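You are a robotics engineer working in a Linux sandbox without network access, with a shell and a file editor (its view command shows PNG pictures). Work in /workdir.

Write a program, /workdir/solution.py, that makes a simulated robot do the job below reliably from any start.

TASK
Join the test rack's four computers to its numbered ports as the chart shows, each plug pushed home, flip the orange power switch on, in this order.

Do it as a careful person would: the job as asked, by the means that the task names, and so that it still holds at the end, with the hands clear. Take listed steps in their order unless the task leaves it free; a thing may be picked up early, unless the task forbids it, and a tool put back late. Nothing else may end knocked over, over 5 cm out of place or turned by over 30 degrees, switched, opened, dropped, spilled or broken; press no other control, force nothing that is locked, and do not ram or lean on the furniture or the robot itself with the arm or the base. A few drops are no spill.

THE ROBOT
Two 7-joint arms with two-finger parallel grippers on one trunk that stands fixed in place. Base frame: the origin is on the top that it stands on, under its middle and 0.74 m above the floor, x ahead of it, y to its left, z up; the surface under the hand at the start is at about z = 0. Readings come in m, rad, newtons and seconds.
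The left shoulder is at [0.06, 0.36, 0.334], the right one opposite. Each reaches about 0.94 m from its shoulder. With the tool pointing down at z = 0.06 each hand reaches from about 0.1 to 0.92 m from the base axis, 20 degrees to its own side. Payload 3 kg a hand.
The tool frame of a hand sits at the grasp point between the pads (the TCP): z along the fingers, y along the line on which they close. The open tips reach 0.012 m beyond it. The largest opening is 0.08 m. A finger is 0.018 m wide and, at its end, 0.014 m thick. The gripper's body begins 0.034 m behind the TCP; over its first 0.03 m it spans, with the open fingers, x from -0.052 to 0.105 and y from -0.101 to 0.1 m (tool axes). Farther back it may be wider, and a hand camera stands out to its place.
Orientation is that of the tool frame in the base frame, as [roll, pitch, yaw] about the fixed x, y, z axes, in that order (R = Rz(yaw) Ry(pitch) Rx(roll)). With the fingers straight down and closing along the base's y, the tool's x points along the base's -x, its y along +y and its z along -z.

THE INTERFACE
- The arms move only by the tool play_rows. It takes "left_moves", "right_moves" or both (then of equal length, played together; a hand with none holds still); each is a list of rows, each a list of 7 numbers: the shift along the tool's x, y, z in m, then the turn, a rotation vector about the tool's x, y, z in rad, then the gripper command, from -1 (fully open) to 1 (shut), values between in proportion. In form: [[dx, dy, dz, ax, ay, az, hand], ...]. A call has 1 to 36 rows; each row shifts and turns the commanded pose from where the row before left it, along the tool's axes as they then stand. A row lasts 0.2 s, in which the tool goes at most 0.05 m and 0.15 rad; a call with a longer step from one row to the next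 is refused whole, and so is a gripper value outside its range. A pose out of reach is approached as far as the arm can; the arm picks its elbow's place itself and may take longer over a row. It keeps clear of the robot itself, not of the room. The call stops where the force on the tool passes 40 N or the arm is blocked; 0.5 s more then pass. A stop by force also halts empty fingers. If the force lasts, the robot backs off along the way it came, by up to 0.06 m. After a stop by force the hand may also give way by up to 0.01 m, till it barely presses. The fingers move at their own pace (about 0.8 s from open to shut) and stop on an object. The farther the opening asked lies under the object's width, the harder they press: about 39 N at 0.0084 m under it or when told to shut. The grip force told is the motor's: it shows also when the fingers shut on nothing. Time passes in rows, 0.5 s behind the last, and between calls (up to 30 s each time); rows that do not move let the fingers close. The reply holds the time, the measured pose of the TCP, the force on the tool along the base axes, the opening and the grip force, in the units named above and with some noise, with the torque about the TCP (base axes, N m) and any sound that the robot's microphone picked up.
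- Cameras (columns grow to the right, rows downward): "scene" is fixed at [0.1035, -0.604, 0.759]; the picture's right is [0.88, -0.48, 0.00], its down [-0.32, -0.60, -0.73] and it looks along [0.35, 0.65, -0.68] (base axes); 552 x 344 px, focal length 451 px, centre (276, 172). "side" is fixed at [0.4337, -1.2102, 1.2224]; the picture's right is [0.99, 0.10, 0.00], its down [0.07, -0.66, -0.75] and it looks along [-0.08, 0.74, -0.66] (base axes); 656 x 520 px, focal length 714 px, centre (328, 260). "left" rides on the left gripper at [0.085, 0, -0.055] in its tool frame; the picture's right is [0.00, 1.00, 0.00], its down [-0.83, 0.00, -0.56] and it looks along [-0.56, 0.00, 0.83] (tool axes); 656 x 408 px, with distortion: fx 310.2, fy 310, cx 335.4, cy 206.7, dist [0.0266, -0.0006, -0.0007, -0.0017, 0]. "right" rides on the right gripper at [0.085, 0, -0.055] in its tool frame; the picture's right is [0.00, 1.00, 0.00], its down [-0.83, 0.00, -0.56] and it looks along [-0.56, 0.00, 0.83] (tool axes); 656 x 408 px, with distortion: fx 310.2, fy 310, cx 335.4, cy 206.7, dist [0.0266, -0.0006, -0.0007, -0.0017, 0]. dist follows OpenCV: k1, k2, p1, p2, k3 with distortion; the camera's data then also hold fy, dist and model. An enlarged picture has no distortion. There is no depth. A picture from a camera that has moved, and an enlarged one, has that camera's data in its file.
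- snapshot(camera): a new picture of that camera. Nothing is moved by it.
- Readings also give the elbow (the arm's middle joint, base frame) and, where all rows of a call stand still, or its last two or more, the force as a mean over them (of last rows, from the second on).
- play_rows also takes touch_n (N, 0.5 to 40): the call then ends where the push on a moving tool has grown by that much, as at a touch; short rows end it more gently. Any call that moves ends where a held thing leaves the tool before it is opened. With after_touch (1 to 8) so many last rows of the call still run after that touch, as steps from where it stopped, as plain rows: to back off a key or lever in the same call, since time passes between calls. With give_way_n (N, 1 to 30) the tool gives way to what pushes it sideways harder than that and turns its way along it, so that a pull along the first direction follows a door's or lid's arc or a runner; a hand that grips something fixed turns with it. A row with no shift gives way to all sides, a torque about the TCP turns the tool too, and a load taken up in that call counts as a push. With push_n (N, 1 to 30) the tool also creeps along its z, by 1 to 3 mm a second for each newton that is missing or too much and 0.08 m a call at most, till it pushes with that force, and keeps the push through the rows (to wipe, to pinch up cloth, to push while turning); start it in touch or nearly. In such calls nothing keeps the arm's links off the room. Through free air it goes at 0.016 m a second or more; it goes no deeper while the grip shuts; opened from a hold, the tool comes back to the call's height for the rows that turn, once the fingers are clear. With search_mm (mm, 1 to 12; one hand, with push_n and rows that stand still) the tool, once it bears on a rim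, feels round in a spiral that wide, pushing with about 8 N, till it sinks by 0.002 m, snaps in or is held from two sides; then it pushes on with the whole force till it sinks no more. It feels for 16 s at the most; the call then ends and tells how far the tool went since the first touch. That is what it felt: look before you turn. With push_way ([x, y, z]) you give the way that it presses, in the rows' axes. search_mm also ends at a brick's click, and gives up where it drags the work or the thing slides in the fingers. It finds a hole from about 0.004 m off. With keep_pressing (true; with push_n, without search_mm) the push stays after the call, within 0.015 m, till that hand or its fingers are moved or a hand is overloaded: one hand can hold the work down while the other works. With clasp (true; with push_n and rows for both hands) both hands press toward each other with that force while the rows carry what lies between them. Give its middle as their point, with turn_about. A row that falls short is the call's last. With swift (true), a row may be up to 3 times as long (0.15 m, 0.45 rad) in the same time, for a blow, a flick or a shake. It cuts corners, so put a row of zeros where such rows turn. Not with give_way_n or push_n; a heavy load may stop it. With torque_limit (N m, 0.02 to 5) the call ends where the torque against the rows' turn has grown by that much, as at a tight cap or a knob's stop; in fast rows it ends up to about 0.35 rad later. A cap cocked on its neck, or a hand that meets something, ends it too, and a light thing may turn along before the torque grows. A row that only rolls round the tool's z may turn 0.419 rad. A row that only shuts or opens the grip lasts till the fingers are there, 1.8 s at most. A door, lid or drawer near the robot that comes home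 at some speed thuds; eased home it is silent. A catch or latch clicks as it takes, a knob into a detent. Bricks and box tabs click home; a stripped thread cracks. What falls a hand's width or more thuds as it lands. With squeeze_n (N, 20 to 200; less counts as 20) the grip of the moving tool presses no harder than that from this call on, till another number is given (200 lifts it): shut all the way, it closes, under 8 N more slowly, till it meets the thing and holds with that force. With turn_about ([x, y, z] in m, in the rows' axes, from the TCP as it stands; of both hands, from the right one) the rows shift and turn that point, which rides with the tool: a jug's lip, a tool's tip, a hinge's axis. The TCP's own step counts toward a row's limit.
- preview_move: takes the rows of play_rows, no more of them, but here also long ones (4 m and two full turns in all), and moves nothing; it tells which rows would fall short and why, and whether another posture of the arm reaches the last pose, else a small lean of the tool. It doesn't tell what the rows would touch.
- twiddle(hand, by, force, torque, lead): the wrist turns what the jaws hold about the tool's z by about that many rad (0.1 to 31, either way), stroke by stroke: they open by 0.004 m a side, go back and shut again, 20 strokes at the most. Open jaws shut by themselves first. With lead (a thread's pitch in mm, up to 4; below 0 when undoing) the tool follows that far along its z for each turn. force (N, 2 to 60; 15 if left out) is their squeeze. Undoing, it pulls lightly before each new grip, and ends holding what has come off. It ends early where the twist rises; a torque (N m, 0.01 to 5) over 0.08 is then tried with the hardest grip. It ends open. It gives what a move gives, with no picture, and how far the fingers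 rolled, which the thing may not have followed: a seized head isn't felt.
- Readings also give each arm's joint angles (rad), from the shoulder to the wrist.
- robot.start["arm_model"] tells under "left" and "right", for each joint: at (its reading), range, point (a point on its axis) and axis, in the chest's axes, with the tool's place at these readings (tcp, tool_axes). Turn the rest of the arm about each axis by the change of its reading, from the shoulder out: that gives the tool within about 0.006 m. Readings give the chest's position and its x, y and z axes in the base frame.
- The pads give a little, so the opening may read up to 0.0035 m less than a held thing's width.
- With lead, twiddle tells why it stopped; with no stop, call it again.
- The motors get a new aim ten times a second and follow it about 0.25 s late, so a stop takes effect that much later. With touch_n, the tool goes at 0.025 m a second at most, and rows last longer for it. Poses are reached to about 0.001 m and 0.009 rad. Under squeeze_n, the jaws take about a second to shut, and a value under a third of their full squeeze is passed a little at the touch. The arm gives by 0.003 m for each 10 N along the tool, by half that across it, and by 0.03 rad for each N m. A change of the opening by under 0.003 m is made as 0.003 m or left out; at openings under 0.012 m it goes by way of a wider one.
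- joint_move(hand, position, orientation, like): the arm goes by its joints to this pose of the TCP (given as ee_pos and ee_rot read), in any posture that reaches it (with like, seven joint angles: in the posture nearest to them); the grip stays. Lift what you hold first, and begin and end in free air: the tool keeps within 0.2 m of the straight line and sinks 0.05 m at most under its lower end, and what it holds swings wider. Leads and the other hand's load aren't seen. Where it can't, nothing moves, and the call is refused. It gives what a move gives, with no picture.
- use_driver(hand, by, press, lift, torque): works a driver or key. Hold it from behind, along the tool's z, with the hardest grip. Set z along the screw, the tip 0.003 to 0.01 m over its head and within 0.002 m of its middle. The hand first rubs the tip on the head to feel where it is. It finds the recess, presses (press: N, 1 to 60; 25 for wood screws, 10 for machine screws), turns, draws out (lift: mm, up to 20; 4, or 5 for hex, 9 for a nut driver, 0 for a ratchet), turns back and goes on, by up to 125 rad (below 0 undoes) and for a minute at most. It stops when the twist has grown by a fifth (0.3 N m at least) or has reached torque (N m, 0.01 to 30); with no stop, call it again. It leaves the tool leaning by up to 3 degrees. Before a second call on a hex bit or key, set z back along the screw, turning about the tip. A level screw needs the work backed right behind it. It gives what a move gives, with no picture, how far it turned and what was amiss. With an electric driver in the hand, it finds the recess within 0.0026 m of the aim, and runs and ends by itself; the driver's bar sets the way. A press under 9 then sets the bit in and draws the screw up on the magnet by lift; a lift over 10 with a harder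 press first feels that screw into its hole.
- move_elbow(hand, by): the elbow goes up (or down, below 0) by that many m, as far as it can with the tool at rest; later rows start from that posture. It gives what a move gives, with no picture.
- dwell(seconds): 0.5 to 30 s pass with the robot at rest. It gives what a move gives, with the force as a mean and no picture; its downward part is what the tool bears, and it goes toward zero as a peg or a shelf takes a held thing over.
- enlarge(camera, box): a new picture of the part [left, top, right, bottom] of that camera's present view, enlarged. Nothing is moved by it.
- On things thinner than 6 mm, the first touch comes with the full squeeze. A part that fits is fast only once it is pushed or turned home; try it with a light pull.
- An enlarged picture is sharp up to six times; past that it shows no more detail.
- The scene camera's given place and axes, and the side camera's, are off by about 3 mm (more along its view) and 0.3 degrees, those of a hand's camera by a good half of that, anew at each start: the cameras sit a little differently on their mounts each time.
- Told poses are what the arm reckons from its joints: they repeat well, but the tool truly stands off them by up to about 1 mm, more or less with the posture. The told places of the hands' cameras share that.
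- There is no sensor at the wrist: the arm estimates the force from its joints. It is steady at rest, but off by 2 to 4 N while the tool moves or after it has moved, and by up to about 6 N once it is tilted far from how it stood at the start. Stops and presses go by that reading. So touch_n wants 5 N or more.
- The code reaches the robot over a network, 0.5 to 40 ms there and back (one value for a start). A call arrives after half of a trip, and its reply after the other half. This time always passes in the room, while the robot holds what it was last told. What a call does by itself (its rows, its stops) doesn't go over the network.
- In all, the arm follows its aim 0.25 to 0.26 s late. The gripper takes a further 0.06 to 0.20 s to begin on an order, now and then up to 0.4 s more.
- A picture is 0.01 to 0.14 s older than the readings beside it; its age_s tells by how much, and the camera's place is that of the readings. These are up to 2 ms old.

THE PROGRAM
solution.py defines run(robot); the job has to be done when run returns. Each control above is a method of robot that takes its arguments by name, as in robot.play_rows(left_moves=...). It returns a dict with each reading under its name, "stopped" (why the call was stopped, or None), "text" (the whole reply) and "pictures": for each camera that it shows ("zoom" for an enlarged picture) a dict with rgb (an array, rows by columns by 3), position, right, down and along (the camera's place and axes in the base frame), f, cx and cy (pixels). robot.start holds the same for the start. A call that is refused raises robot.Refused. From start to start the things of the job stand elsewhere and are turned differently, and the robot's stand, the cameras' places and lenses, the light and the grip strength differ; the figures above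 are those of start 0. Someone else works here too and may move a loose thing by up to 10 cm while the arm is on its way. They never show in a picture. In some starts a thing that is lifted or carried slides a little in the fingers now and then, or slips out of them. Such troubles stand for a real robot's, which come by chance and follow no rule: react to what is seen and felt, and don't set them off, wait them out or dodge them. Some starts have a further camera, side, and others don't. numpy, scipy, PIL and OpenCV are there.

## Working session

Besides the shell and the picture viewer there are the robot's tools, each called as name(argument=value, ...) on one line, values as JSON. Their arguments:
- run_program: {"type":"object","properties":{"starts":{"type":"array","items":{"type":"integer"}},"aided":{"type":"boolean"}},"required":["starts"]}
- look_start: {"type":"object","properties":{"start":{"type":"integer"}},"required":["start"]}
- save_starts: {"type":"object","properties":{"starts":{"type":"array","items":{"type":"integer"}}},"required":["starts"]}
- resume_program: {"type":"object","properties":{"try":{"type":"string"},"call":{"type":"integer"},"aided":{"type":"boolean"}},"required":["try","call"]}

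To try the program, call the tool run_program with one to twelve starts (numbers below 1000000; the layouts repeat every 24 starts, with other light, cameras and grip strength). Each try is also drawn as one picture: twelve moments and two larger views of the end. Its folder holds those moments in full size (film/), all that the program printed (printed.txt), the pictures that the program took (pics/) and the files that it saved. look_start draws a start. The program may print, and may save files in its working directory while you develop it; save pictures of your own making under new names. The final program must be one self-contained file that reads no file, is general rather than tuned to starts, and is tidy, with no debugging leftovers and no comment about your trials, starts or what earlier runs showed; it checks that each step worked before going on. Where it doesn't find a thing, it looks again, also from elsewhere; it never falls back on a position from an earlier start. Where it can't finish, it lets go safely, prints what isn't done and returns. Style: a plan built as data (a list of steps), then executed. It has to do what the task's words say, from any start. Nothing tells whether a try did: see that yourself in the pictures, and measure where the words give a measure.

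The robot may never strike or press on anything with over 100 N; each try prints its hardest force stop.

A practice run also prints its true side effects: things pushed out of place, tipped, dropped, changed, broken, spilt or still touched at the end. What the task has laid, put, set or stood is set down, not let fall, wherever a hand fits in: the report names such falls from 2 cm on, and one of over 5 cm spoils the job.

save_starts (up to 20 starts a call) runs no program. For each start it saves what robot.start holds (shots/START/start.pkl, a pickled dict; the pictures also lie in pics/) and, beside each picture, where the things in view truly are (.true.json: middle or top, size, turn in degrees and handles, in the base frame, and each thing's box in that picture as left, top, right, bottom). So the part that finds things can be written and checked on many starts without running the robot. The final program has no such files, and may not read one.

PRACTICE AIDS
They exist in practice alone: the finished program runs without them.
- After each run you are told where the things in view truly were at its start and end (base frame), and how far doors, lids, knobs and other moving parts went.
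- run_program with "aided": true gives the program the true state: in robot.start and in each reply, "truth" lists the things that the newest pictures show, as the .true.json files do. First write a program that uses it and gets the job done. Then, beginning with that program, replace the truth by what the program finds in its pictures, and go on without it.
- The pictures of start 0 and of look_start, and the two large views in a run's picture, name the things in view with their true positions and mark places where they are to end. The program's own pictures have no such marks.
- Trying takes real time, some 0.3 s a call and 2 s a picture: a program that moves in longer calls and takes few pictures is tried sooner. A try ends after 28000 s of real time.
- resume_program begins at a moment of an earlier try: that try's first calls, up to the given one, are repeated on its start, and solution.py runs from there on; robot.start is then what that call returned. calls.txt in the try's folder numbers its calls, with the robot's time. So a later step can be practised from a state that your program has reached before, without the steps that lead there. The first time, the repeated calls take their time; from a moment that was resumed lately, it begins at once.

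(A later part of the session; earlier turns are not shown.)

```bash
cd /workdir; cat src/g_job.py; cat dev/log.py dev/load.py dev/build.sh
```

```text
class Job:
    """What is known of the bench, and the steps that work on it."""

    def __init__(self, robot):
        readings = dict(robot.start)
        self.robot, self.arms = robot, [Arm(robot, readings, side) for side in ("right", "left")]
        self.arm, self.rack, self.wiring, self.seated = self.arms[0], None, {}, {}
        self.picked_at = None

    @property
    def room(self):
        if self.rack is None:
            return Room(Rack(np.array([0.38, 0.0, 0.0]), 0.0), known=False)
        return Room(self.rack, self.seated)

    def use(self, arm):
        if arm is not self.arm:
            self.park(self.arm)
            self.arm = arm

    def park(self, arm):
        arm.travel(np.array([0.45, 0.36 * arm.linkage.sign, 0.5]), tool_axes(0), self.room)

    def get_ready(self):
        """Learn how the cameras sit, and draw both hands back from whatever stands ahead."""
        for arm in self.arms:
            try:
                calibrate(arm, self.robot.start["pictures"][arm.side], arm.opening)
            except Trouble:
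                pass
            arm.line(np.r_[0.44, arm.place[1:]], step=0.04)
        self.park(self.arms[1])

    def survey(self):
        """Find the rack, read its labels, and read the chart."""
        arm = self.arm
        for sideways in (0.05, 0.15, -0.05, 0.25):
            arm.travel(np.array([0.29, sideways, 0.17]), tool_axes(0, 0.25), self.room)
            try:
                self.rack = find_rack(arm.look())
                break
            except Trouble as trouble:
                print(trouble)
        else:
            raise Trouble("the rack was not found")
        self.face_rack()
        self.rack = rack = find_rack(arm.look())
        labels = []
        for jacks in (COMPUTER_JACKS[:2], PORT_JACKS, COMPUTER_JACKS[2:]):
            view = arm.look_closer(rack.point(0, JACK_SIDEWAYS[list(jacks)].mean(), 0.058), 240)
            labels += [rack_label(view, rack, jack) for jack in jacks]
        for sideways, height in ((0, 0.45), (-0.08, 0.47), (0.08, 0.47), (0, 0.5)):
            arm.travel(rack.point(-0.055, sideways - 0.04, height), tool_axes(rack.heading, 0.35), self.room)
            try:
                self.wiring = read_chart(arm.look(), rack, labels)
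                return
            except Trouble as trouble:
                print(trouble)
        raise Trouble("the chart could not be read")

    def face_rack(self):
        self.arm.travel(self.rack.point(-0.125, 0, 0.17), tool_axes(self.rack.heading, 0.25), self.room)

    def loose_plugs(self, colours):
        """Look down on the table, from several places if need be, till the loose plugs of those colours show."""
        wanted = sum(2 - list(self.seated.values()).count(colour) for colour in colours)
        best = (-1, [])
        for depth, sideways in ((-0.1, 0), (-0.12, -0.1), (-0.12, 0.1), (-0.06, 0)):
            self.arm.travel(self.rack.point(depth, sideways, 0.27), tool_axes(self.rack.heading, -0.42), self.room)
            self.arm.set_opening(0.08)
            plugs = Sight(self.arm.look()).plugs(self.rack, self.seated)
            best = max(best, (sum(plug.colour in colours for plug in plugs), plugs), key=lambda item: item[0])
            if best[0] >= wanted:
                break
        return best[1]

    def make_room(self):
        """Draw the plugs away that lie so near the rack that the hand cannot take them."""
        for _ in range(14):
            plugs = self.loose_plugs(self.wiring)
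            near = [plug for plug in plugs if not any(
                abs(grasp.skew) < 0.3 for _, grasp in possible_grasps(plug, [], self.room))]
            if not near:
                break
            self.rake(max(near, key=lambda plug: self.rack.local(plug.place)[0]), plugs)
        self.nearness = {plug.colour: self.rack.local(plug.place)[0]
                         for plug in sorted(plugs, key=lambda plug: self.rack.local(plug.place)[0])}

    def rake(self, plug, plugs):
        """Set the shut fingers down behind a plug, or on it where they do not fit, and draw it from the rack."""
        plug, (first, axes), (last, last_axes) = rake_stroke(plug, plugs, self.room, RAKE_GOAL)
        above = first - axes[:, 2] * (first[2] - CARRY_HEIGHT) / axes[2, 2]
        ways = [(arm, *arm.linkage.chain((above, axes), (last, last_axes))) for arm in self.arms]
        arm, cost, postures = min(ways, key=lambda way: way[1] + (way[0] is not self.arm))
        if postures is None:
            raise Trouble(f"neither arm reaches the {plug.colour} plug")
        self.use(arm)
        arm.set_opening(0)
        arm.travel(above, axes, self.room, like=postures[0])
        arm.line(first - 0.022 * axes[:, 2], step=0.012)
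        if arm.line(first, step=0.003, touch_n=6)["stopped"]:
            last = np.r_[last[:2], max(last[2], last[2] + arm.place[2] - first[2] - 0.001)]
        arm.line(last, last_axes, step=0.005, touch_n=20)
        arm.line(arm.aim + 0.005 * self.rack.inward)
        arm.line(np.r_[arm.aim[:2], CARRY_HEIGHT])

    def stand_off(self, jack, grasp, height=CARRY_HEIGHT, depth=-STAND_OFF):
        return self.rack.point(depth, JACK_SIDEWAYS[jack], height), grasp.axes(self.rack.heading)

    def best_way(self, plug, plugs, jack):
        """(cost, arm, grasp, postures) of the easiest way to bring a plug to a jack."""
        best, tried = (np.inf, None, None, None), set()
        for penalty, grasp in possible_grasps(plug, plugs, self.room):
            kind = (grasp.skew, grasp.tilt, grasp.roll, grasp.camera_ahead)
            if penalty + 0.8 > best[0] or kind in tried:
                continue
            tried.add(kind)
            place, axes = grasp.pose(plug)
            for arm in self.arms:
                cost, postures = arm.linkage.chain((np.r_[place[:2], CARRY_HEIGHT], axes), self.stand_off(jack, grasp))
                cost += penalty + 0.5 * (arm is not self.arm)
                if cost < best[0] and arm.linkage.postures(*self.stand_off(jack, grasp, JACK_HEIGHT, 0.0)):
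                    best = (cost, arm, grasp, postures)
        return best

    def plug_in(self, colour, jack):
        plugs = self.loose_plugs([colour])
        own = [plug for plug in plugs if plug.colour == colour]
        if not own:
            raise Trouble(f"no loose {colour} plug is to be seen")
        own.sort(key=lambda plug: -self.rack.local(plug.place)[0])
        ways = [(*self.best_way(plug, plugs, jack), plug) for plug in own]
        cost, arm, grasp, postures, plug = min(ways, key=lambda way: way[0] + 3 * (way[-1] is not own[0]))
        if arm is None:
            self.rake(plug, plugs)
            raise Trouble(f"the {colour} plug had to be moved first")
        self.use(arm)
        self.take(plug, grasp, postures[0])
        height = self.picked_at[0][2] + JACK_HEIGHT - PLUG_HEIGHT / 2
        arm.travel(*self.stand_off(jack, grasp), self.room, slack=0.015, like=postures[1])
        arm.line(*self.stand_off(jack, grasp, height))
        self.seat(colour, jack, grasp)

    def take(self, plug, grasp, posture):
        arm = self.arm
        place, axes = grasp.pose(plug)
        arm.set_opening(grasp.opening)
        arm.travel(np.r_[place[:2], CARRY_HEIGHT], axes, self.room, like=posture)
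        seen = Sight(arm.look()).fit(plug, 0.012, np.pi)
        place, axes = grasp.pose(seen)
        if (seen.score < 0.65 or abs(wrapped(seen.heading - plug.heading)) > 0.3
                or self.room.clearance(place, axes, grasp.opening) < 0):
            raise Trouble(f"the {plug.colour} plug is no longer where it was seen")
        arm.line(place + 0.03 * UP, axes, step=0.012)
        arm.line(place + 0.014 * UP, step=0.008)
        if arm.line(place, step=0.003, touch_n=7)["stopped"] and arm.place[2] > place[2] + 0.003:
            raise Trouble(f"something is in the fingers' way at the {plug.colour} plug")
        self.picked_at = place, axes
        arm.set_opening(0)
        arm.line(np.r_[place[:2], CARRY_HEIGHT], step=0.012)
        if not 0.012 < arm.opening < 0.0148:
            raise Trouble(f"the {plug.colour} plug is not held by its sides")

    def seat(self, colour, jack, grasp):
        """See how the plug sits in the fingers, line it up with the jack and push it home."""
        arm, rack = self.arm, self.rack
        arm.rest()
        nose = rack.local(arm.place)[0] + NOSE_TIP - grasp.ahead + 0.008 * np.sin(grasp.tilt)
        nose = rack.jack(jack) + nose * rack.inward
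        view = arm.look_closer(nose - 0.005 * rack.inward, 300)
        held, mouth = held_plug(view, colour, nose, rack.axes), rack.spot_jack(view, jack)
        if held is None:
            raise Trouble(f"the {colour} plug's contacts do not show")
        mouth = rack.jack(jack) if mouth is None else mouth
        nose, error = arm.axes.T @ (held[0] - arm.place), turn_between(held[1], rack.axes)
        for share in np.linspace(1, 0, 11):
            axes = turn(share * error) @ arm.aim_axes
            place = mouth - axes @ nose + arm.aim - arm.place
            if Room(rack).clearance(place + SEATED_DEPTH * rack.inward, axes, PLUG_WIDTH) > 0.001:
                break
        else:
            share = -1
        if (1 - share) * np.linalg.norm(error) > 0.12 or share < 0:
            raise Trouble(f"the {colour} plug sits badly in the fingers")
        arm.line(place - 0.02 * rack.inward, axes, step=0.01)
        arm.line(place - 0.004 * rack.inward, step=0.008)
        heard = arm.line(place + 0.004 * rack.inward, step=0.002, touch_n=7)["text"]
        heard += arm.rest(3, push_n=20, search_mm=4, push_way=(arm.axes.T @ rack.inward).tolist())["text"]
        depth = (arm.place + arm.axes @ nose - mouth) @ rack.inward
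        if "snap" not in heard or depth < SEATED_DEPTH - 0.004:
            arm.line(arm.place - (depth + 0.02) * rack.inward, step=0.004, touch_n=15)
            raise Trouble(f"the {colour} plug did not go home")
        self.seated[jack], self.picked_at = colour, None
        arm.line(arm.place)
        arm.set_opening(0.018)
        arm.line(arm.aim + 0.022 * UP, step=0.008)
        arm.line(arm.aim - 0.025 * rack.inward + 0.005 * UP)

    def let_go(self):
        """Put a held plug back where it was taken, and lift the hand."""
        arm = self.arm
        if self.picked_at is not None and arm.opening > 0.003:
            place, axes = self.picked_at
            arm.line(np.r_[arm.aim[:2], CARRY_HEIGHT], step=0.01)
            arm.travel(np.r_[place[:2], CARRY_HEIGHT], axes, self.room, slack=0.015)
            arm.line(place + 0.02 * UP, step=0.012)
            arm.line(place, step=0.003, touch_n=6)
            arm.set_opening(arm.opening + 0.008)
        self.picked_at = None
        if arm.place[2] < CARRY_HEIGHT:
            arm.line(np.r_[arm.aim[:2], CARRY_HEIGHT], step=0.01)

    def spot_switch(self):
        view, rack = self.arm.look(), self.rack
        middle, size, scale = rack.point(0.04, 0, SWITCH_TOP - 0.005), (500, 160), 5e-4
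        top = view.flatten(view.rgb.astype(np.float32), middle, -rack.left, -rack.inward, size, scale)
        hue, saturation, _ = cv2.split(cv2.cvtColor(cv2.GaussianBlur(top, (0, 0), 2), cv2.COLOR_RGB2HSV))
        knob = np.argwhere((abs(hue - 26) < 14) & (saturation > 0.5))
        if len(knob) < 200:
            raise Trouble("the orange switch is not to be seen")
        row, column = (np.median(knob, 0) - np.array(size[::-1]) / 2) * scale
        return rack.local(middle - column * rack.left - row * rack.inward)

    def switch_on(self):
        """Slide the orange switch over with the shut fingers, and see that it has gone over."""
        arm, rack = self.arm, self.rack
        axes = tool_axes(rack.heading)
        lookout = rack.point(-0.04, 0, 0.24), tool_axes(rack.heading, -0.1)
        arm.travel(*lookout, self.room)
        arm.set_opening(0.08)
        depth, sideways, _ = self.spot_switch()
        if depth < SWITCH_MIDWAY:
            arm.set_opening(0)
            arm.travel(rack.point(depth - 0.026, sideways, 0.135), axes, self.room)
            arm.line(rack.point(depth - 0.024, sideways, RACK_TOP + 0.0155), step=0.008, touch_n=8)
            arm.line(arm.aim + 0.029 * rack.inward, step=0.003, touch_n=12)
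            arm.line(arm.aim - 0.006 * rack.inward + 0.04 * UP)
            arm.travel(*lookout, self.room)
            arm.set_opening(0.08)
            if self.spot_switch()[0] < SWITCH_MIDWAY:
                raise Trouble("the switch has not gone over")


def attempt(job, name, action, *arguments):
    """Do one step, trying again after trouble; tells whether it was done."""
    for _ in range(ATTEMPTS):
        try:
            action(*arguments)
            return True
        except Trouble as trouble:
            print(f"{name}: {trouble}")
        try:
            job.let_go()
        except Trouble as trouble:
            print(f"letting go: {trouble}")
    return False


def run(robot):
    job = Job(robot)
    for step in [("get ready", job.get_ready), ("survey", job.survey), ("make room", job.make_room)]:
        if not attempt(job, *step):
            print("Not done:", step[0])
            return
    plan = [(f"plug {colour} into jack {jack}", job.plug_in, colour, jack)
            for colour in sorted(job.wiring, key=lambda colour: -job.nearness.get(colour, -1))
            for jack in job.wiring[colour]]
    plan += [("switch on", job.switch_on), ("park", lambda: job.park(job.arm))]
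    for step in plan:
        if not attempt(job, *step):
            print("Not done:", step[0])


# ---- development wrapper ----
import pickle, builtins, traceback
_LOG=open('log.txt','w'); _N=[0]; _print=builtins.print
def log(*a): _print(*a,file=_LOG,flush=True)
def print(*a): log('!!',*a); _print(*a)
def _truth(arm):
    T=arm.readings.get('truth') or []
    return ' '.join('%s(%.0f,%.0f,%.0f|%s,%s)'%(t['name'][0],*np.array(t['centre'])*1e3,'%.0f'%np.degrees(wrapped(np.radians((t['yaw'] or 0)+90))),t['tilt']) for t in sorted(T,key=lambda t:(t['name'],-t['centre'][0])) if 'plug' in t['name'])
_call=Arm.call
def call(self,control,**kw):
    try: r=_call(self,control,**kw)
    except Trouble as e: log('  REFUSED',self.side[0],e,np.round(kw.get('position',0),3),np.round(kw.get('like',0),2)); raise
    if control not in('snapshot','enlarge','preview_move'):
        ex=[l for l in r['text'].split('\n') if not l.startswith(('left_','right_','time','chest','left joints','right joints','stops so far','stopped'))]
        st=r['stopped'] or ''
        st='TOUCH' if 'as much as was asked' in st else st[:110] and 'STOP '+st[:110]
        log(f"  {r['time']:.0f} {self.side[0]} {control[:5]}",' '.join('%.1f'%v for v in self.place*1e3),'F',' '.join('%.0f'%v for v in self.force),'w%.1f'%(self.opening*1e3),
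              np.round(self.joints,1).tolist() if control=='joint_move' else '',st,*[e[:200] for e in ex])
    return r
Arm.call=call
def _keep(fn,tag):
    def f(self,*a,**k):
        view=fn(self,*a,**k); import sys; name=f'v{_N[0]:03d}_{sys._getframe(1).f_code.co_name}'; _N[0]+=1
        pickle.dump({'rgb':view.rgb,'place':view.place,'axes':view.axes,'focal':view.focal,'centre':view.centre,'distortion':view.distortion,
                 'side':self.side,'tcp':self.place,'tool':self.axes,'opening':self.opening,'truth':self.readings.get('truth'),'args':a,
                 'rack':_JOB and _JOB[0].rack and (_JOB[0].rack.origin,_JOB[0].rack.heading),'seated':_JOB and dict(_JOB[0].seated)},open(name+'.pkl','wb'))
        log('  PIC',name,_truth(self)); return view
    return f
Arm.look=_keep(Arm.look,''); Arm.look_closer=_keep(Arm.look_closer,'')
_JOB=[]
def _fmt(x):
    if isinstance(x,Plug): return '%s(%.0f,%.0f|%.0f|%.2f)'%(x.colour[0],*x.place[:2]*1e3,np.degrees(x.heading),x.score)
    if isinstance(x,Grasp): return 'G(sk%.1f t%.2f r%.2f a%.0f o%.0f%s)'%(x.skew,x.tilt,x.roll,x.ahead*1e3,x.opening*1e3,' REV'*x.camera_ahead)
    if isinstance(x,Arm): return x.side
    if isinstance(x,Rack): return 'Rack(%.1f,%.1f,%.4f)'%(*x.origin[:2]*1e3,x.heading)
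    if isinstance(x,(list,tuple)): return '['+' '.join(map(_fmt,x))+']'
    if isinstance(x,np.ndarray): return ('rot'+str(Rotation.from_matrix(x).as_rotvec().round(3)) if x.shape==(3,3) else str(x.round(4)) if x.size<=3 else '.')
    if isinstance(x,float): return '%.3f'%x
    return str(x)[:60] if isinstance(x,(str,int,dict,type(None))) else '.'
def _trace(owner,name,args=True,result=True):
    fn=getattr(owner,name) if owner else globals()[name]
    def f(*a,**k):
        if owner is Job and not _JOB: _JOB.append(a[0])
        if args: log('>',name,*[_fmt(x)[:90] for x in a[1:]])
        r=fn(*a,**k)
        if result: log('<',name,_fmt(r))
        return r
    f.__name__=name
    setattr(owner,name,f) if owner else globals().__setitem__(name,f)
for _n in 'get_ready survey make_room rake plug_in take seat let_go switch_on set_down nudge check pull_out'.split():
    if hasattr(Job,_n): _trace(Job,_n,True,False)
for _n in 'loose_plugs best_way spot_switch seating'.split():
    if hasattr(Job,_n): _trace(Job,_n,False,True)
for _n in 'held_plug find_rack read_chart rake_stroke calibrate'.split(): _trace(None,_n,False,True)
_trace(Rack,'spot_jack',False,False)
_run=run
def run(robot):
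    try: _run(robot)
    except Exception: print(traceback.format_exc())
    if _JOB: log('END',_JOB[0].seated); _print('END',len(_JOB[0].seated),'seated, t=%.0f'%_JOB[0].arm.readings['time'])
import pickle, glob, sys, time
import numpy as np
np.set_printoptions(precision=3, suppress=True, linewidth=170)
for f in sorted(glob.glob('/workdir/src/[a-z]_*.py')): exec(compile(open(f).read(), f, 'exec'))
def start(s): return pickle.load(open(f'/workdir/shots/{s}/start.pkl','rb'))
def vload(f):
    d=pickle.load(open(f,'rb')); v=View.__new__(View)
    for k in ('rgb','place','axes','focal','centre','distortion'): setattr(v,k,d[k])
    return v,d
def show(name,im): cv2.imwrite('/workdir/tmp/'+name+'.png', im[:,:,::-1] if im.ndim==3 else im)
#!/bin/bash
cd /workdir; cat src/[a-z]_*.py "$@" > solution.py; python -c "import ast;ast.parse(open('/workdir/solution.py').read())"; wc -l solution.py
```

```bash
cd /workdir/runs/014_start0; ls | head -80; grep -n "^>\|^<\|^!!\|END" log.txt | cut -c1-200 | sed -n 20,140p
```

```text
calls.txt
film
film.png
log.txt
pics
printed.txt
solution.py
v000_survey.pkl
v001_survey.pkl
v002_survey.pkl
v003_survey.pkl
v004_survey.pkl
v005_survey.pkl
v006_loose_plugs.pkl
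v007_loose_plugs.pkl
v008_loose_plugs.pkl
v009_loose_plugs.pkl
v010_loose_plugs.pkl
v011_loose_plugs.pkl
v012_loose_plugs.pkl
v013_loose_plugs.pkl
v014_take.pkl
v015_loose_plugs.pkl
v016_take.pkl
v017_seat.pkl
v018_loose_plugs.pkl
v019_take.pkl
v020_seat.pkl
v021_loose_plugs.pkl
v022_take.pkl
v023_seat.pkl
v024_loose_plugs.pkl
v025_take.pkl
v026_seat.pkl
v027_loose_plugs.pkl
v028_take.pkl
v029_seat.pkl
v030_loose_plugs.pkl
v031_take.pkl
v032_seat.pkl
v033_loose_plugs.pkl
v034_take.pkl
v035_seat.pkl
v036_loose_plugs.pkl
v037_loose_plugs.pkl
v038_loose_plugs.pkl
v039_loose_plugs.pkl
v040_loose_plugs.pkl
v041_loose_plugs.pkl
v042_take.pkl
v043_seat.pkl
54:< loose_plugs [r(207,140|-108|0.95) r(164,141|-106|0.95) y(335,155|-56|0.98) y(369,184|-60|0.97) g(185,-14|82|0.94) g(229,-21|81|0.94) b(339,-43|69|0.97) b(298,-27|69|0.96)]
55:> rake y(369,184|-60|0.97) [r(207,140|-108|0.95) r(164,141|-106|0.95) y(335,155|-56|0.98) y(369,184|-60|0.97) g(185,-
56:< rake_stroke [y(335,155|-56|0.98) [[0.3588 0.1718 0.0148] rot[-2.100e-02  3.042e+00  1.000e-03]] [[0.2666 0.1705 0.0148] rot[-2.100e-02  3.042e+00  1.000e-03]]]
57:< rake_stroke [y(335,155|-56|0.98) [[0.3588 0.1718 0.0148] rot[-2.100e-02  3.042e+00  1.000e-03]] [[0.2666 0.1705 0.0148] rot[-2.100e-02  3.042e+00  1.000e-03]]]
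68:< loose_plugs [r(164,141|-106|0.95) r(207,139|-107|0.95) y(368,183|-60|0.97) y(316,142|-63|0.96) g(228,-22|82|0.96) g(185,-15|82|0.94) b(298,-28|69|0.96) b(339,-44|69|0.96)]
69:> rake y(368,183|-60|0.97) [r(164,141|-106|0.95) r(207,139|-107|0.95) y(368,183|-60|0.97) y(316,142|-63|0.96) g(228,-
70:< rake_stroke [y(316,142|-63|0.96) [[0.3399 0.1602 0.0148] rot[-2.100e-02  3.042e+00  1.000e-03]] [[0.2668 0.1591 0.0148] rot[-2.100e-02  3.042e+00  1.000e-03]]]
71:< rake_stroke [y(316,142|-63|0.96) [[0.3399 0.1602 0.0148] rot[-2.100e-02  3.042e+00  1.000e-03]] [[0.2668 0.1591 0.0148] rot[-2.100e-02  3.042e+00  1.000e-03]]]
82:< loose_plugs [r(207,139|-107|0.95) r(164,141|-106|0.95) y(368,183|-60|0.98) y(261,125|-80|0.89) g(228,-21|82|0.94) g(185,-15|81|0.93) b(298,-27|69|0.97) b(339,-44|69|0.96)]
83:> rake y(368,183|-60|0.98) [r(207,139|-107|0.95) r(164,141|-106|0.95) y(368,183|-60|0.98) y(261,125|-80|0.89) g(228,-
84:< rake_stroke [y(368,183|-60|0.98) [[0.3862 0.2009 0.0168] rot[-0.018  2.642  0.005]] [[0.3082 0.1998 0.0148] rot[-2.100e-02  3.042e+00  1.000e-03]]]
95:< loose_plugs [r(207,139|-108|0.96) r(164,141|-106|0.95) y(305,154|-81|0.95) y(261,125|-80|0.89) g(229,-22|81|0.94) g(185,-15|82|0.94) b(299,-27|69|0.97) b(339,-44|69|0.97)]
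96:> rake b(339,-44|69|0.97) [r(207,139|-108|0.96) r(164,141|-106|0.95) y(305,154|-81|0.95) y(261,125|-80|0.89) g(229,-
97:< rake_stroke [b(299,-27|69|0.97) [[ 0.322  -0.0457  0.0148] rot[-2.100e-02  3.042e+00  1.000e-03]] [[ 0.2696 -0.0464  0.0148] rot[-2.100e-02  3.042e+00  1.000e-03]]]
98:< rake_stroke [b(299,-27|69|0.97) [[ 0.322  -0.0457  0.0148] rot[-2.100e-02  3.042e+00  1.000e-03]] [[ 0.2696 -0.0464  0.0148] rot[-2.100e-02  3.042e+00  1.000e-03]]]
109:< loose_plugs [r(164,142|-106|0.95) r(207,140|-107|0.95) y(305,154|-81|0.95) y(261,126|-81|0.89) g(185,-15|81|0.95) g(229,-21|81|0.94) b(268,-19|80|0.97) b(335,-42|66|0.97)]
110:> plug_in blue 8
113:< loose_plugs [r(164,142|-106|0.95) r(207,140|-107|0.95) y(305,155|-81|0.96) y(261,126|-80|0.88) g(185,-15|81|0.94) g(229,-21|81|0.94) b(268,-19|80|0.97) b(335,-42|66|0.96)]
114:< best_way [3.672 right G(sk-0.2 t0.45 r-0.12 a-3 o29) [. .]]
115:< best_way [1.024 right G(sk0.0 t0.05 r0.00 a-3 o25) [. .]]
116:> take b(335,-42|66|0.96) G(sk-0.2 t0.45 r-0.12 a-3 o29) .
122:!! plug blue into jack 8: a move fell short
123:> let_go
125:> plug_in blue 8
129:< loose_plugs [r(164,142|-106|0.95) r(207,140|-107|0.95) y(304,154|-82|0.94) y(261,126|-81|0.90) g(185,-15|81|0.94) g(228,-21|81|0.93) b(268,-19|80|0.97) b(335,-42|66|0.96)]
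130:< best_way [3.598 right G(sk-0.2 t0.25 r-0.12 a-7 o29) [. .]]
131:< best_way [1.012 right G(sk0.0 t0.05 r0.00 a-3 o25) [. .]]
132:> take b(335,-42|66|0.96) G(sk-0.2 t0.25 r-0.12 a-7 o29) .
143:> seat blue 8 G(sk-0.2 t0.25 r-0.12 a-7 o29)
146:< held_plug [[ 0.3875 -0.0803  0.0488] rot[0.031 0.02  0.014]]
155:> plug_in blue 7
159:< loose_plugs [r(206,140|-108|0.96) r(164,142|-106|0.95) y(304,155|-81|0.94) y(261,126|-81|0.89) g(228,-21|82|0.94) g(185,-15|81|0.94) b(269,-6|70|0.97)]
160:< best_way [1.271 right G(sk0.0 t0.05 r0.00 a-3 o25) [. .]]
161:> take b(269,-6|70|0.97) G(sk0.0 t0.05 r0.00 a-3 o25) .
172:> seat blue 7 G(sk0.0 t0.05 r0.00 a-3 o25)
175:< held_plug [[ 0.3785 -0.0148  0.0486] rot[-0.005  0.04   0.014]]
184:> plug_in yellow 1
188:< loose_plugs [r(207,139|-108|0.95) r(164,141|-106|0.95) y(305,154|-81|0.94) y(261,126|-81|0.90) g(185,-15|82|0.95) g(180,-28|-117|0.80)]
189:< best_way [1.514 right G(sk0.0 t0.25 r0.00 a-3 o25 REV) [. .]]
190:< best_way [1.480 right G(sk0.0 t0.05 r0.00 a-3 o25 REV) [. .]]
191:> take y(305,154|-81|0.94) G(sk0.0 t0.25 r0.00 a-3 o25 REV) .
202:> seat yellow 1 G(sk0.0 t0.25 r0.00 a-3 o25 REV)
205:< held_plug [[0.3794 0.2119 0.0497] rot[-0.004 -0.18   0.013]]
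211:!! plug yellow into jack 1: the yellow plug did not go home
212:> let_go
215:!! letting go: the arm was stopped on its way
216:> plug_in yellow 1
220:< loose_plugs [r(164,142|-106|0.95) r(207,139|-105|0.95) y(385,184|-36|0.98) y(262,127|-79|0.89) g(185,-14|81|0.94) g(180,-28|-117|0.81)]
221:< best_way [4.928 right G(sk0.4 t0.45 r0.00 a-3 o33 REV) [. .]]
222:< best_way [1.468 right G(sk0.0 t0.05 r0.00 a-3 o25 REV) [. .]]
223:> take y(262,127|-79|0.89) G(sk0.0 t0.05 r0.00 a-3 o25 REV) .
234:> seat yellow 1 G(sk0.0 t0.05 r0.00 a-3 o25 REV)
237:< held_plug [[0.3744 0.2116 0.0533] rot[ 0.003 -0.5    0.014]]
238:!! plug yellow into jack 1: the yellow plug sits badly in the fingers
239:> let_go
246:> plug_in yellow 1
250:< loose_plugs [r(207,139|-105|0.96) r(164,142|-105|0.96) y(384,182|-44|0.98) y(262,123|-75|0.92) g(185,-15|82|0.94) g(180,-28|-116|0.81)]
251:< best_way [inf None None None]
252:< best_way [1.454 right G(sk0.0 t0.05 r0.00 a-3 o25 REV) [. .]]
253:> take y(262,123|-75|0.92) G(sk0.0 t0.05 r0.00 a-3 o25 REV) .
264:> seat yellow 1 G(sk0.0 t0.05 r0.00 a-3 o25 REV)
267:< held_plug [[0.3766 0.2115 0.05  ] rot[ 0.006 -0.06   0.014]]
273:!! plug yellow into jack 1: the yellow plug did not go home
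274:> let_go
281:> plug_in yellow 1
285:< loose_plugs [r(207,139|-106|0.96) r(164,142|-105|0.95) y(387,180|-45|0.99) y(263,122|-73|0.89) g(185,-14|81|0.94) g(180,-28|-116|0.81)]
286:< best_way [inf None None None]
287:< best_way [1.444 right G(sk0.0 t0.05 r0.00 a-3 o25 REV) [. .]]
288:> take y(263,122|-73|0.89) G(sk0.0 t0.05 r0.00 a-3 o25 REV) .
299:> seat yellow 1 G(sk0.0 t0.05 r0.00 a-3 o25 REV)
302:< held_plug [[0.3776 0.2113 0.0506] rot[-0.003 -0.1    0.014]]
308:!! plug yellow into jack 1: the yellow plug did not go home
309:> let_go
316:> plug_in yellow 1
320:< loose_plugs [r(164,143|-105|0.96) r(207,140|-106|0.95) y(387,180|-44|0.98) y(265,120|-71|0.89) g(184,-14|82|0.93) g(180,-27|-116|0.81)]
321:< best_way [inf None None None]
322:< best_way [1.435 right G(sk0.0 t0.05 r0.00 a-3 o25 REV) [. .]]
323:> take y(265,120|-71|0.89) G(sk0.0 t0.05 r0.00 a-3 o25 REV) .
334:> seat yellow 1 G(sk0.0 t0.05 r0.00 a-3 o25 REV)
337:< held_plug [[0.3767 0.211  0.0488] rot[ 0.001 -0.04   0.014]]
343:!! plug yellow into jack 1: the yellow plug did not go home
344:> let_go
347:!! letting go: the arm was stopped on its way
348:> plug_in yellow 1
352:< loose_plugs [r(163,142|-106|0.95) r(207,138|-105|0.95) y(387,179|-56|0.94) y(387,200|64|0.90) g(184,-16|81|0.95) g(180,-29|-116|0.82)]
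353:< best_way [inf None None None]
354:< best_way [inf None None None]
355:> rake y(387,200|64|0.90) [r(163,142|-106|0.95) r(207,138|-105|0.95) y(387,179|-56|0.94) y(387,200|64|0.90) g(184,-1
356:< rake_stroke [y(387,200|64|0.90) [[0.3872 0.1819 0.0168] rot[-0.018  2.642  0.005]] [[0.3085 0.1808 0.0148] rot[-2.100e-02  3.042e+00  1.000e-03]]]
364:!! plug yellow into jack 1: the yellow plug had to be moved first
365:> let_go
367:> plug_in yellow 1
371:< loose_plugs [r(207,138|-105|0.95) r(164,141|-105|0.95) y(385,179|-56|0.94) y(391,203|-15|0.90) g(184,-15|81|0.94) g(180,-28|-117|0.81)]
372:< best_way [inf None None None]
373:< best_way [inf None None None]
374:> rake y(391,203|-15|0.90) [r(207,138|-105|0.95) r(164,141|-105|0.95) y(385,179|-56|0.94) y(391,203|-15|0.90) g(184,-
375:< rake_stroke [y(385,179|-56|0.94) [[0.3866 0.1956 0.0168] rot[-0.018  2.642  0.005]] [[0.2663 0.1939 0.0148] rot[-2.100e-02  3.042e+00  1.000e-03]]]
376:< rake_stroke [y(385,179|-56|0.94) [[0.3866 0.1956 0.0168] rot[-0.018  2.642  0.005]] [[0.2663 0.1939 0.0148] rot[-2.100e-02  3.042e+00  1.000e-03]]]
384:!! plug yellow into jack 1: the yellow plug had to be moved first
385:> let_go
387:> plug_in yellow 1
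391:< loose_plugs [r(207,139|-105|0.96) r(164,142|-105|0.96) y(384,178|-52|0.94) y(392,202|-20|0.93) g(185,-15|81|0.94) g(180,-28|-117|0.81)]
392:< best_way [inf None None None]
393:< best_way [inf None None None]
394:> rake y(392,202|-20|0.93) [r(207,139|-105|0.96) r(164,142|-105|0.96) y(384,178|-52|0.94) y(392,202|-20|0.93) g(185,-
395:< rake_stroke [y(384,178|-52|0.94) [[0.3873 0.1942 0.0168] rot[-0.018  2.642  0.005]] [[0.2663 0.1925 0.0148] rot[-2.100e-02  3.042e+00  1.000e-03]]]
396:< rake_stroke [y(384,178|-52|0.94) [[0.3873 0.1942 0.0168] rot[-0.018  2.642  0.005]] [[0.2663 0.1925 0.0148] rot[-2.100e-02  3.042e+00  1.000e-03]]]
404:!! plug yellow into jack 1: the yellow plug had to be moved first
405:> let_go
407:!! Not done: plug yellow into jack 1
408:> plug_in yellow 2
412:< loose_plugs [r(164,142|-105|0.95) r(207,139|-106|0.95) y(377,178|-50|0.97) y(388,201|-21|0.96) g(184,-15|82|0.94) g(180,-28|-116|0.81)]
413:< best_way [inf None None None]
414:< best_way [inf None None None]
415:> rake y(388,201|-21|0.96) [r(164,142|-105|0.95) r(207,139|-106|0.95) y(377,178|-50|0.97) y(388,201|-21|0.96) g(184,-
416:< rake_stroke [y(377,178|-50|0.97) [[0.3872 0.1935 0.0168] rot[-0.018  2.642  0.005]] [[0.2663 0.1918 0.0148] rot[-2.100e-02  3.042e+00  1.000e-03]]]
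417:< rake_stroke [y(377,178|-50|0.97) [[0.3872 0.1935 0.0168] rot[-0.018  2.642  0.005]] [[0.2663 0.1918 0.0148] rot[-2.100e-02  3.042e+00  1.000e-03]]]
425:!! plug yellow into jack 2: the yellow plug had to be moved first
426:> let_go
427:> plug_in yellow 2
431:< loose_plugs [r(164,142|-105|0.96) r(207,139|-105|0.94) y(388,199|-20|0.98) y(371,175|-54|0.98) g(184,-15|82|0.94) g(180,-28|-116|0.81)]
```

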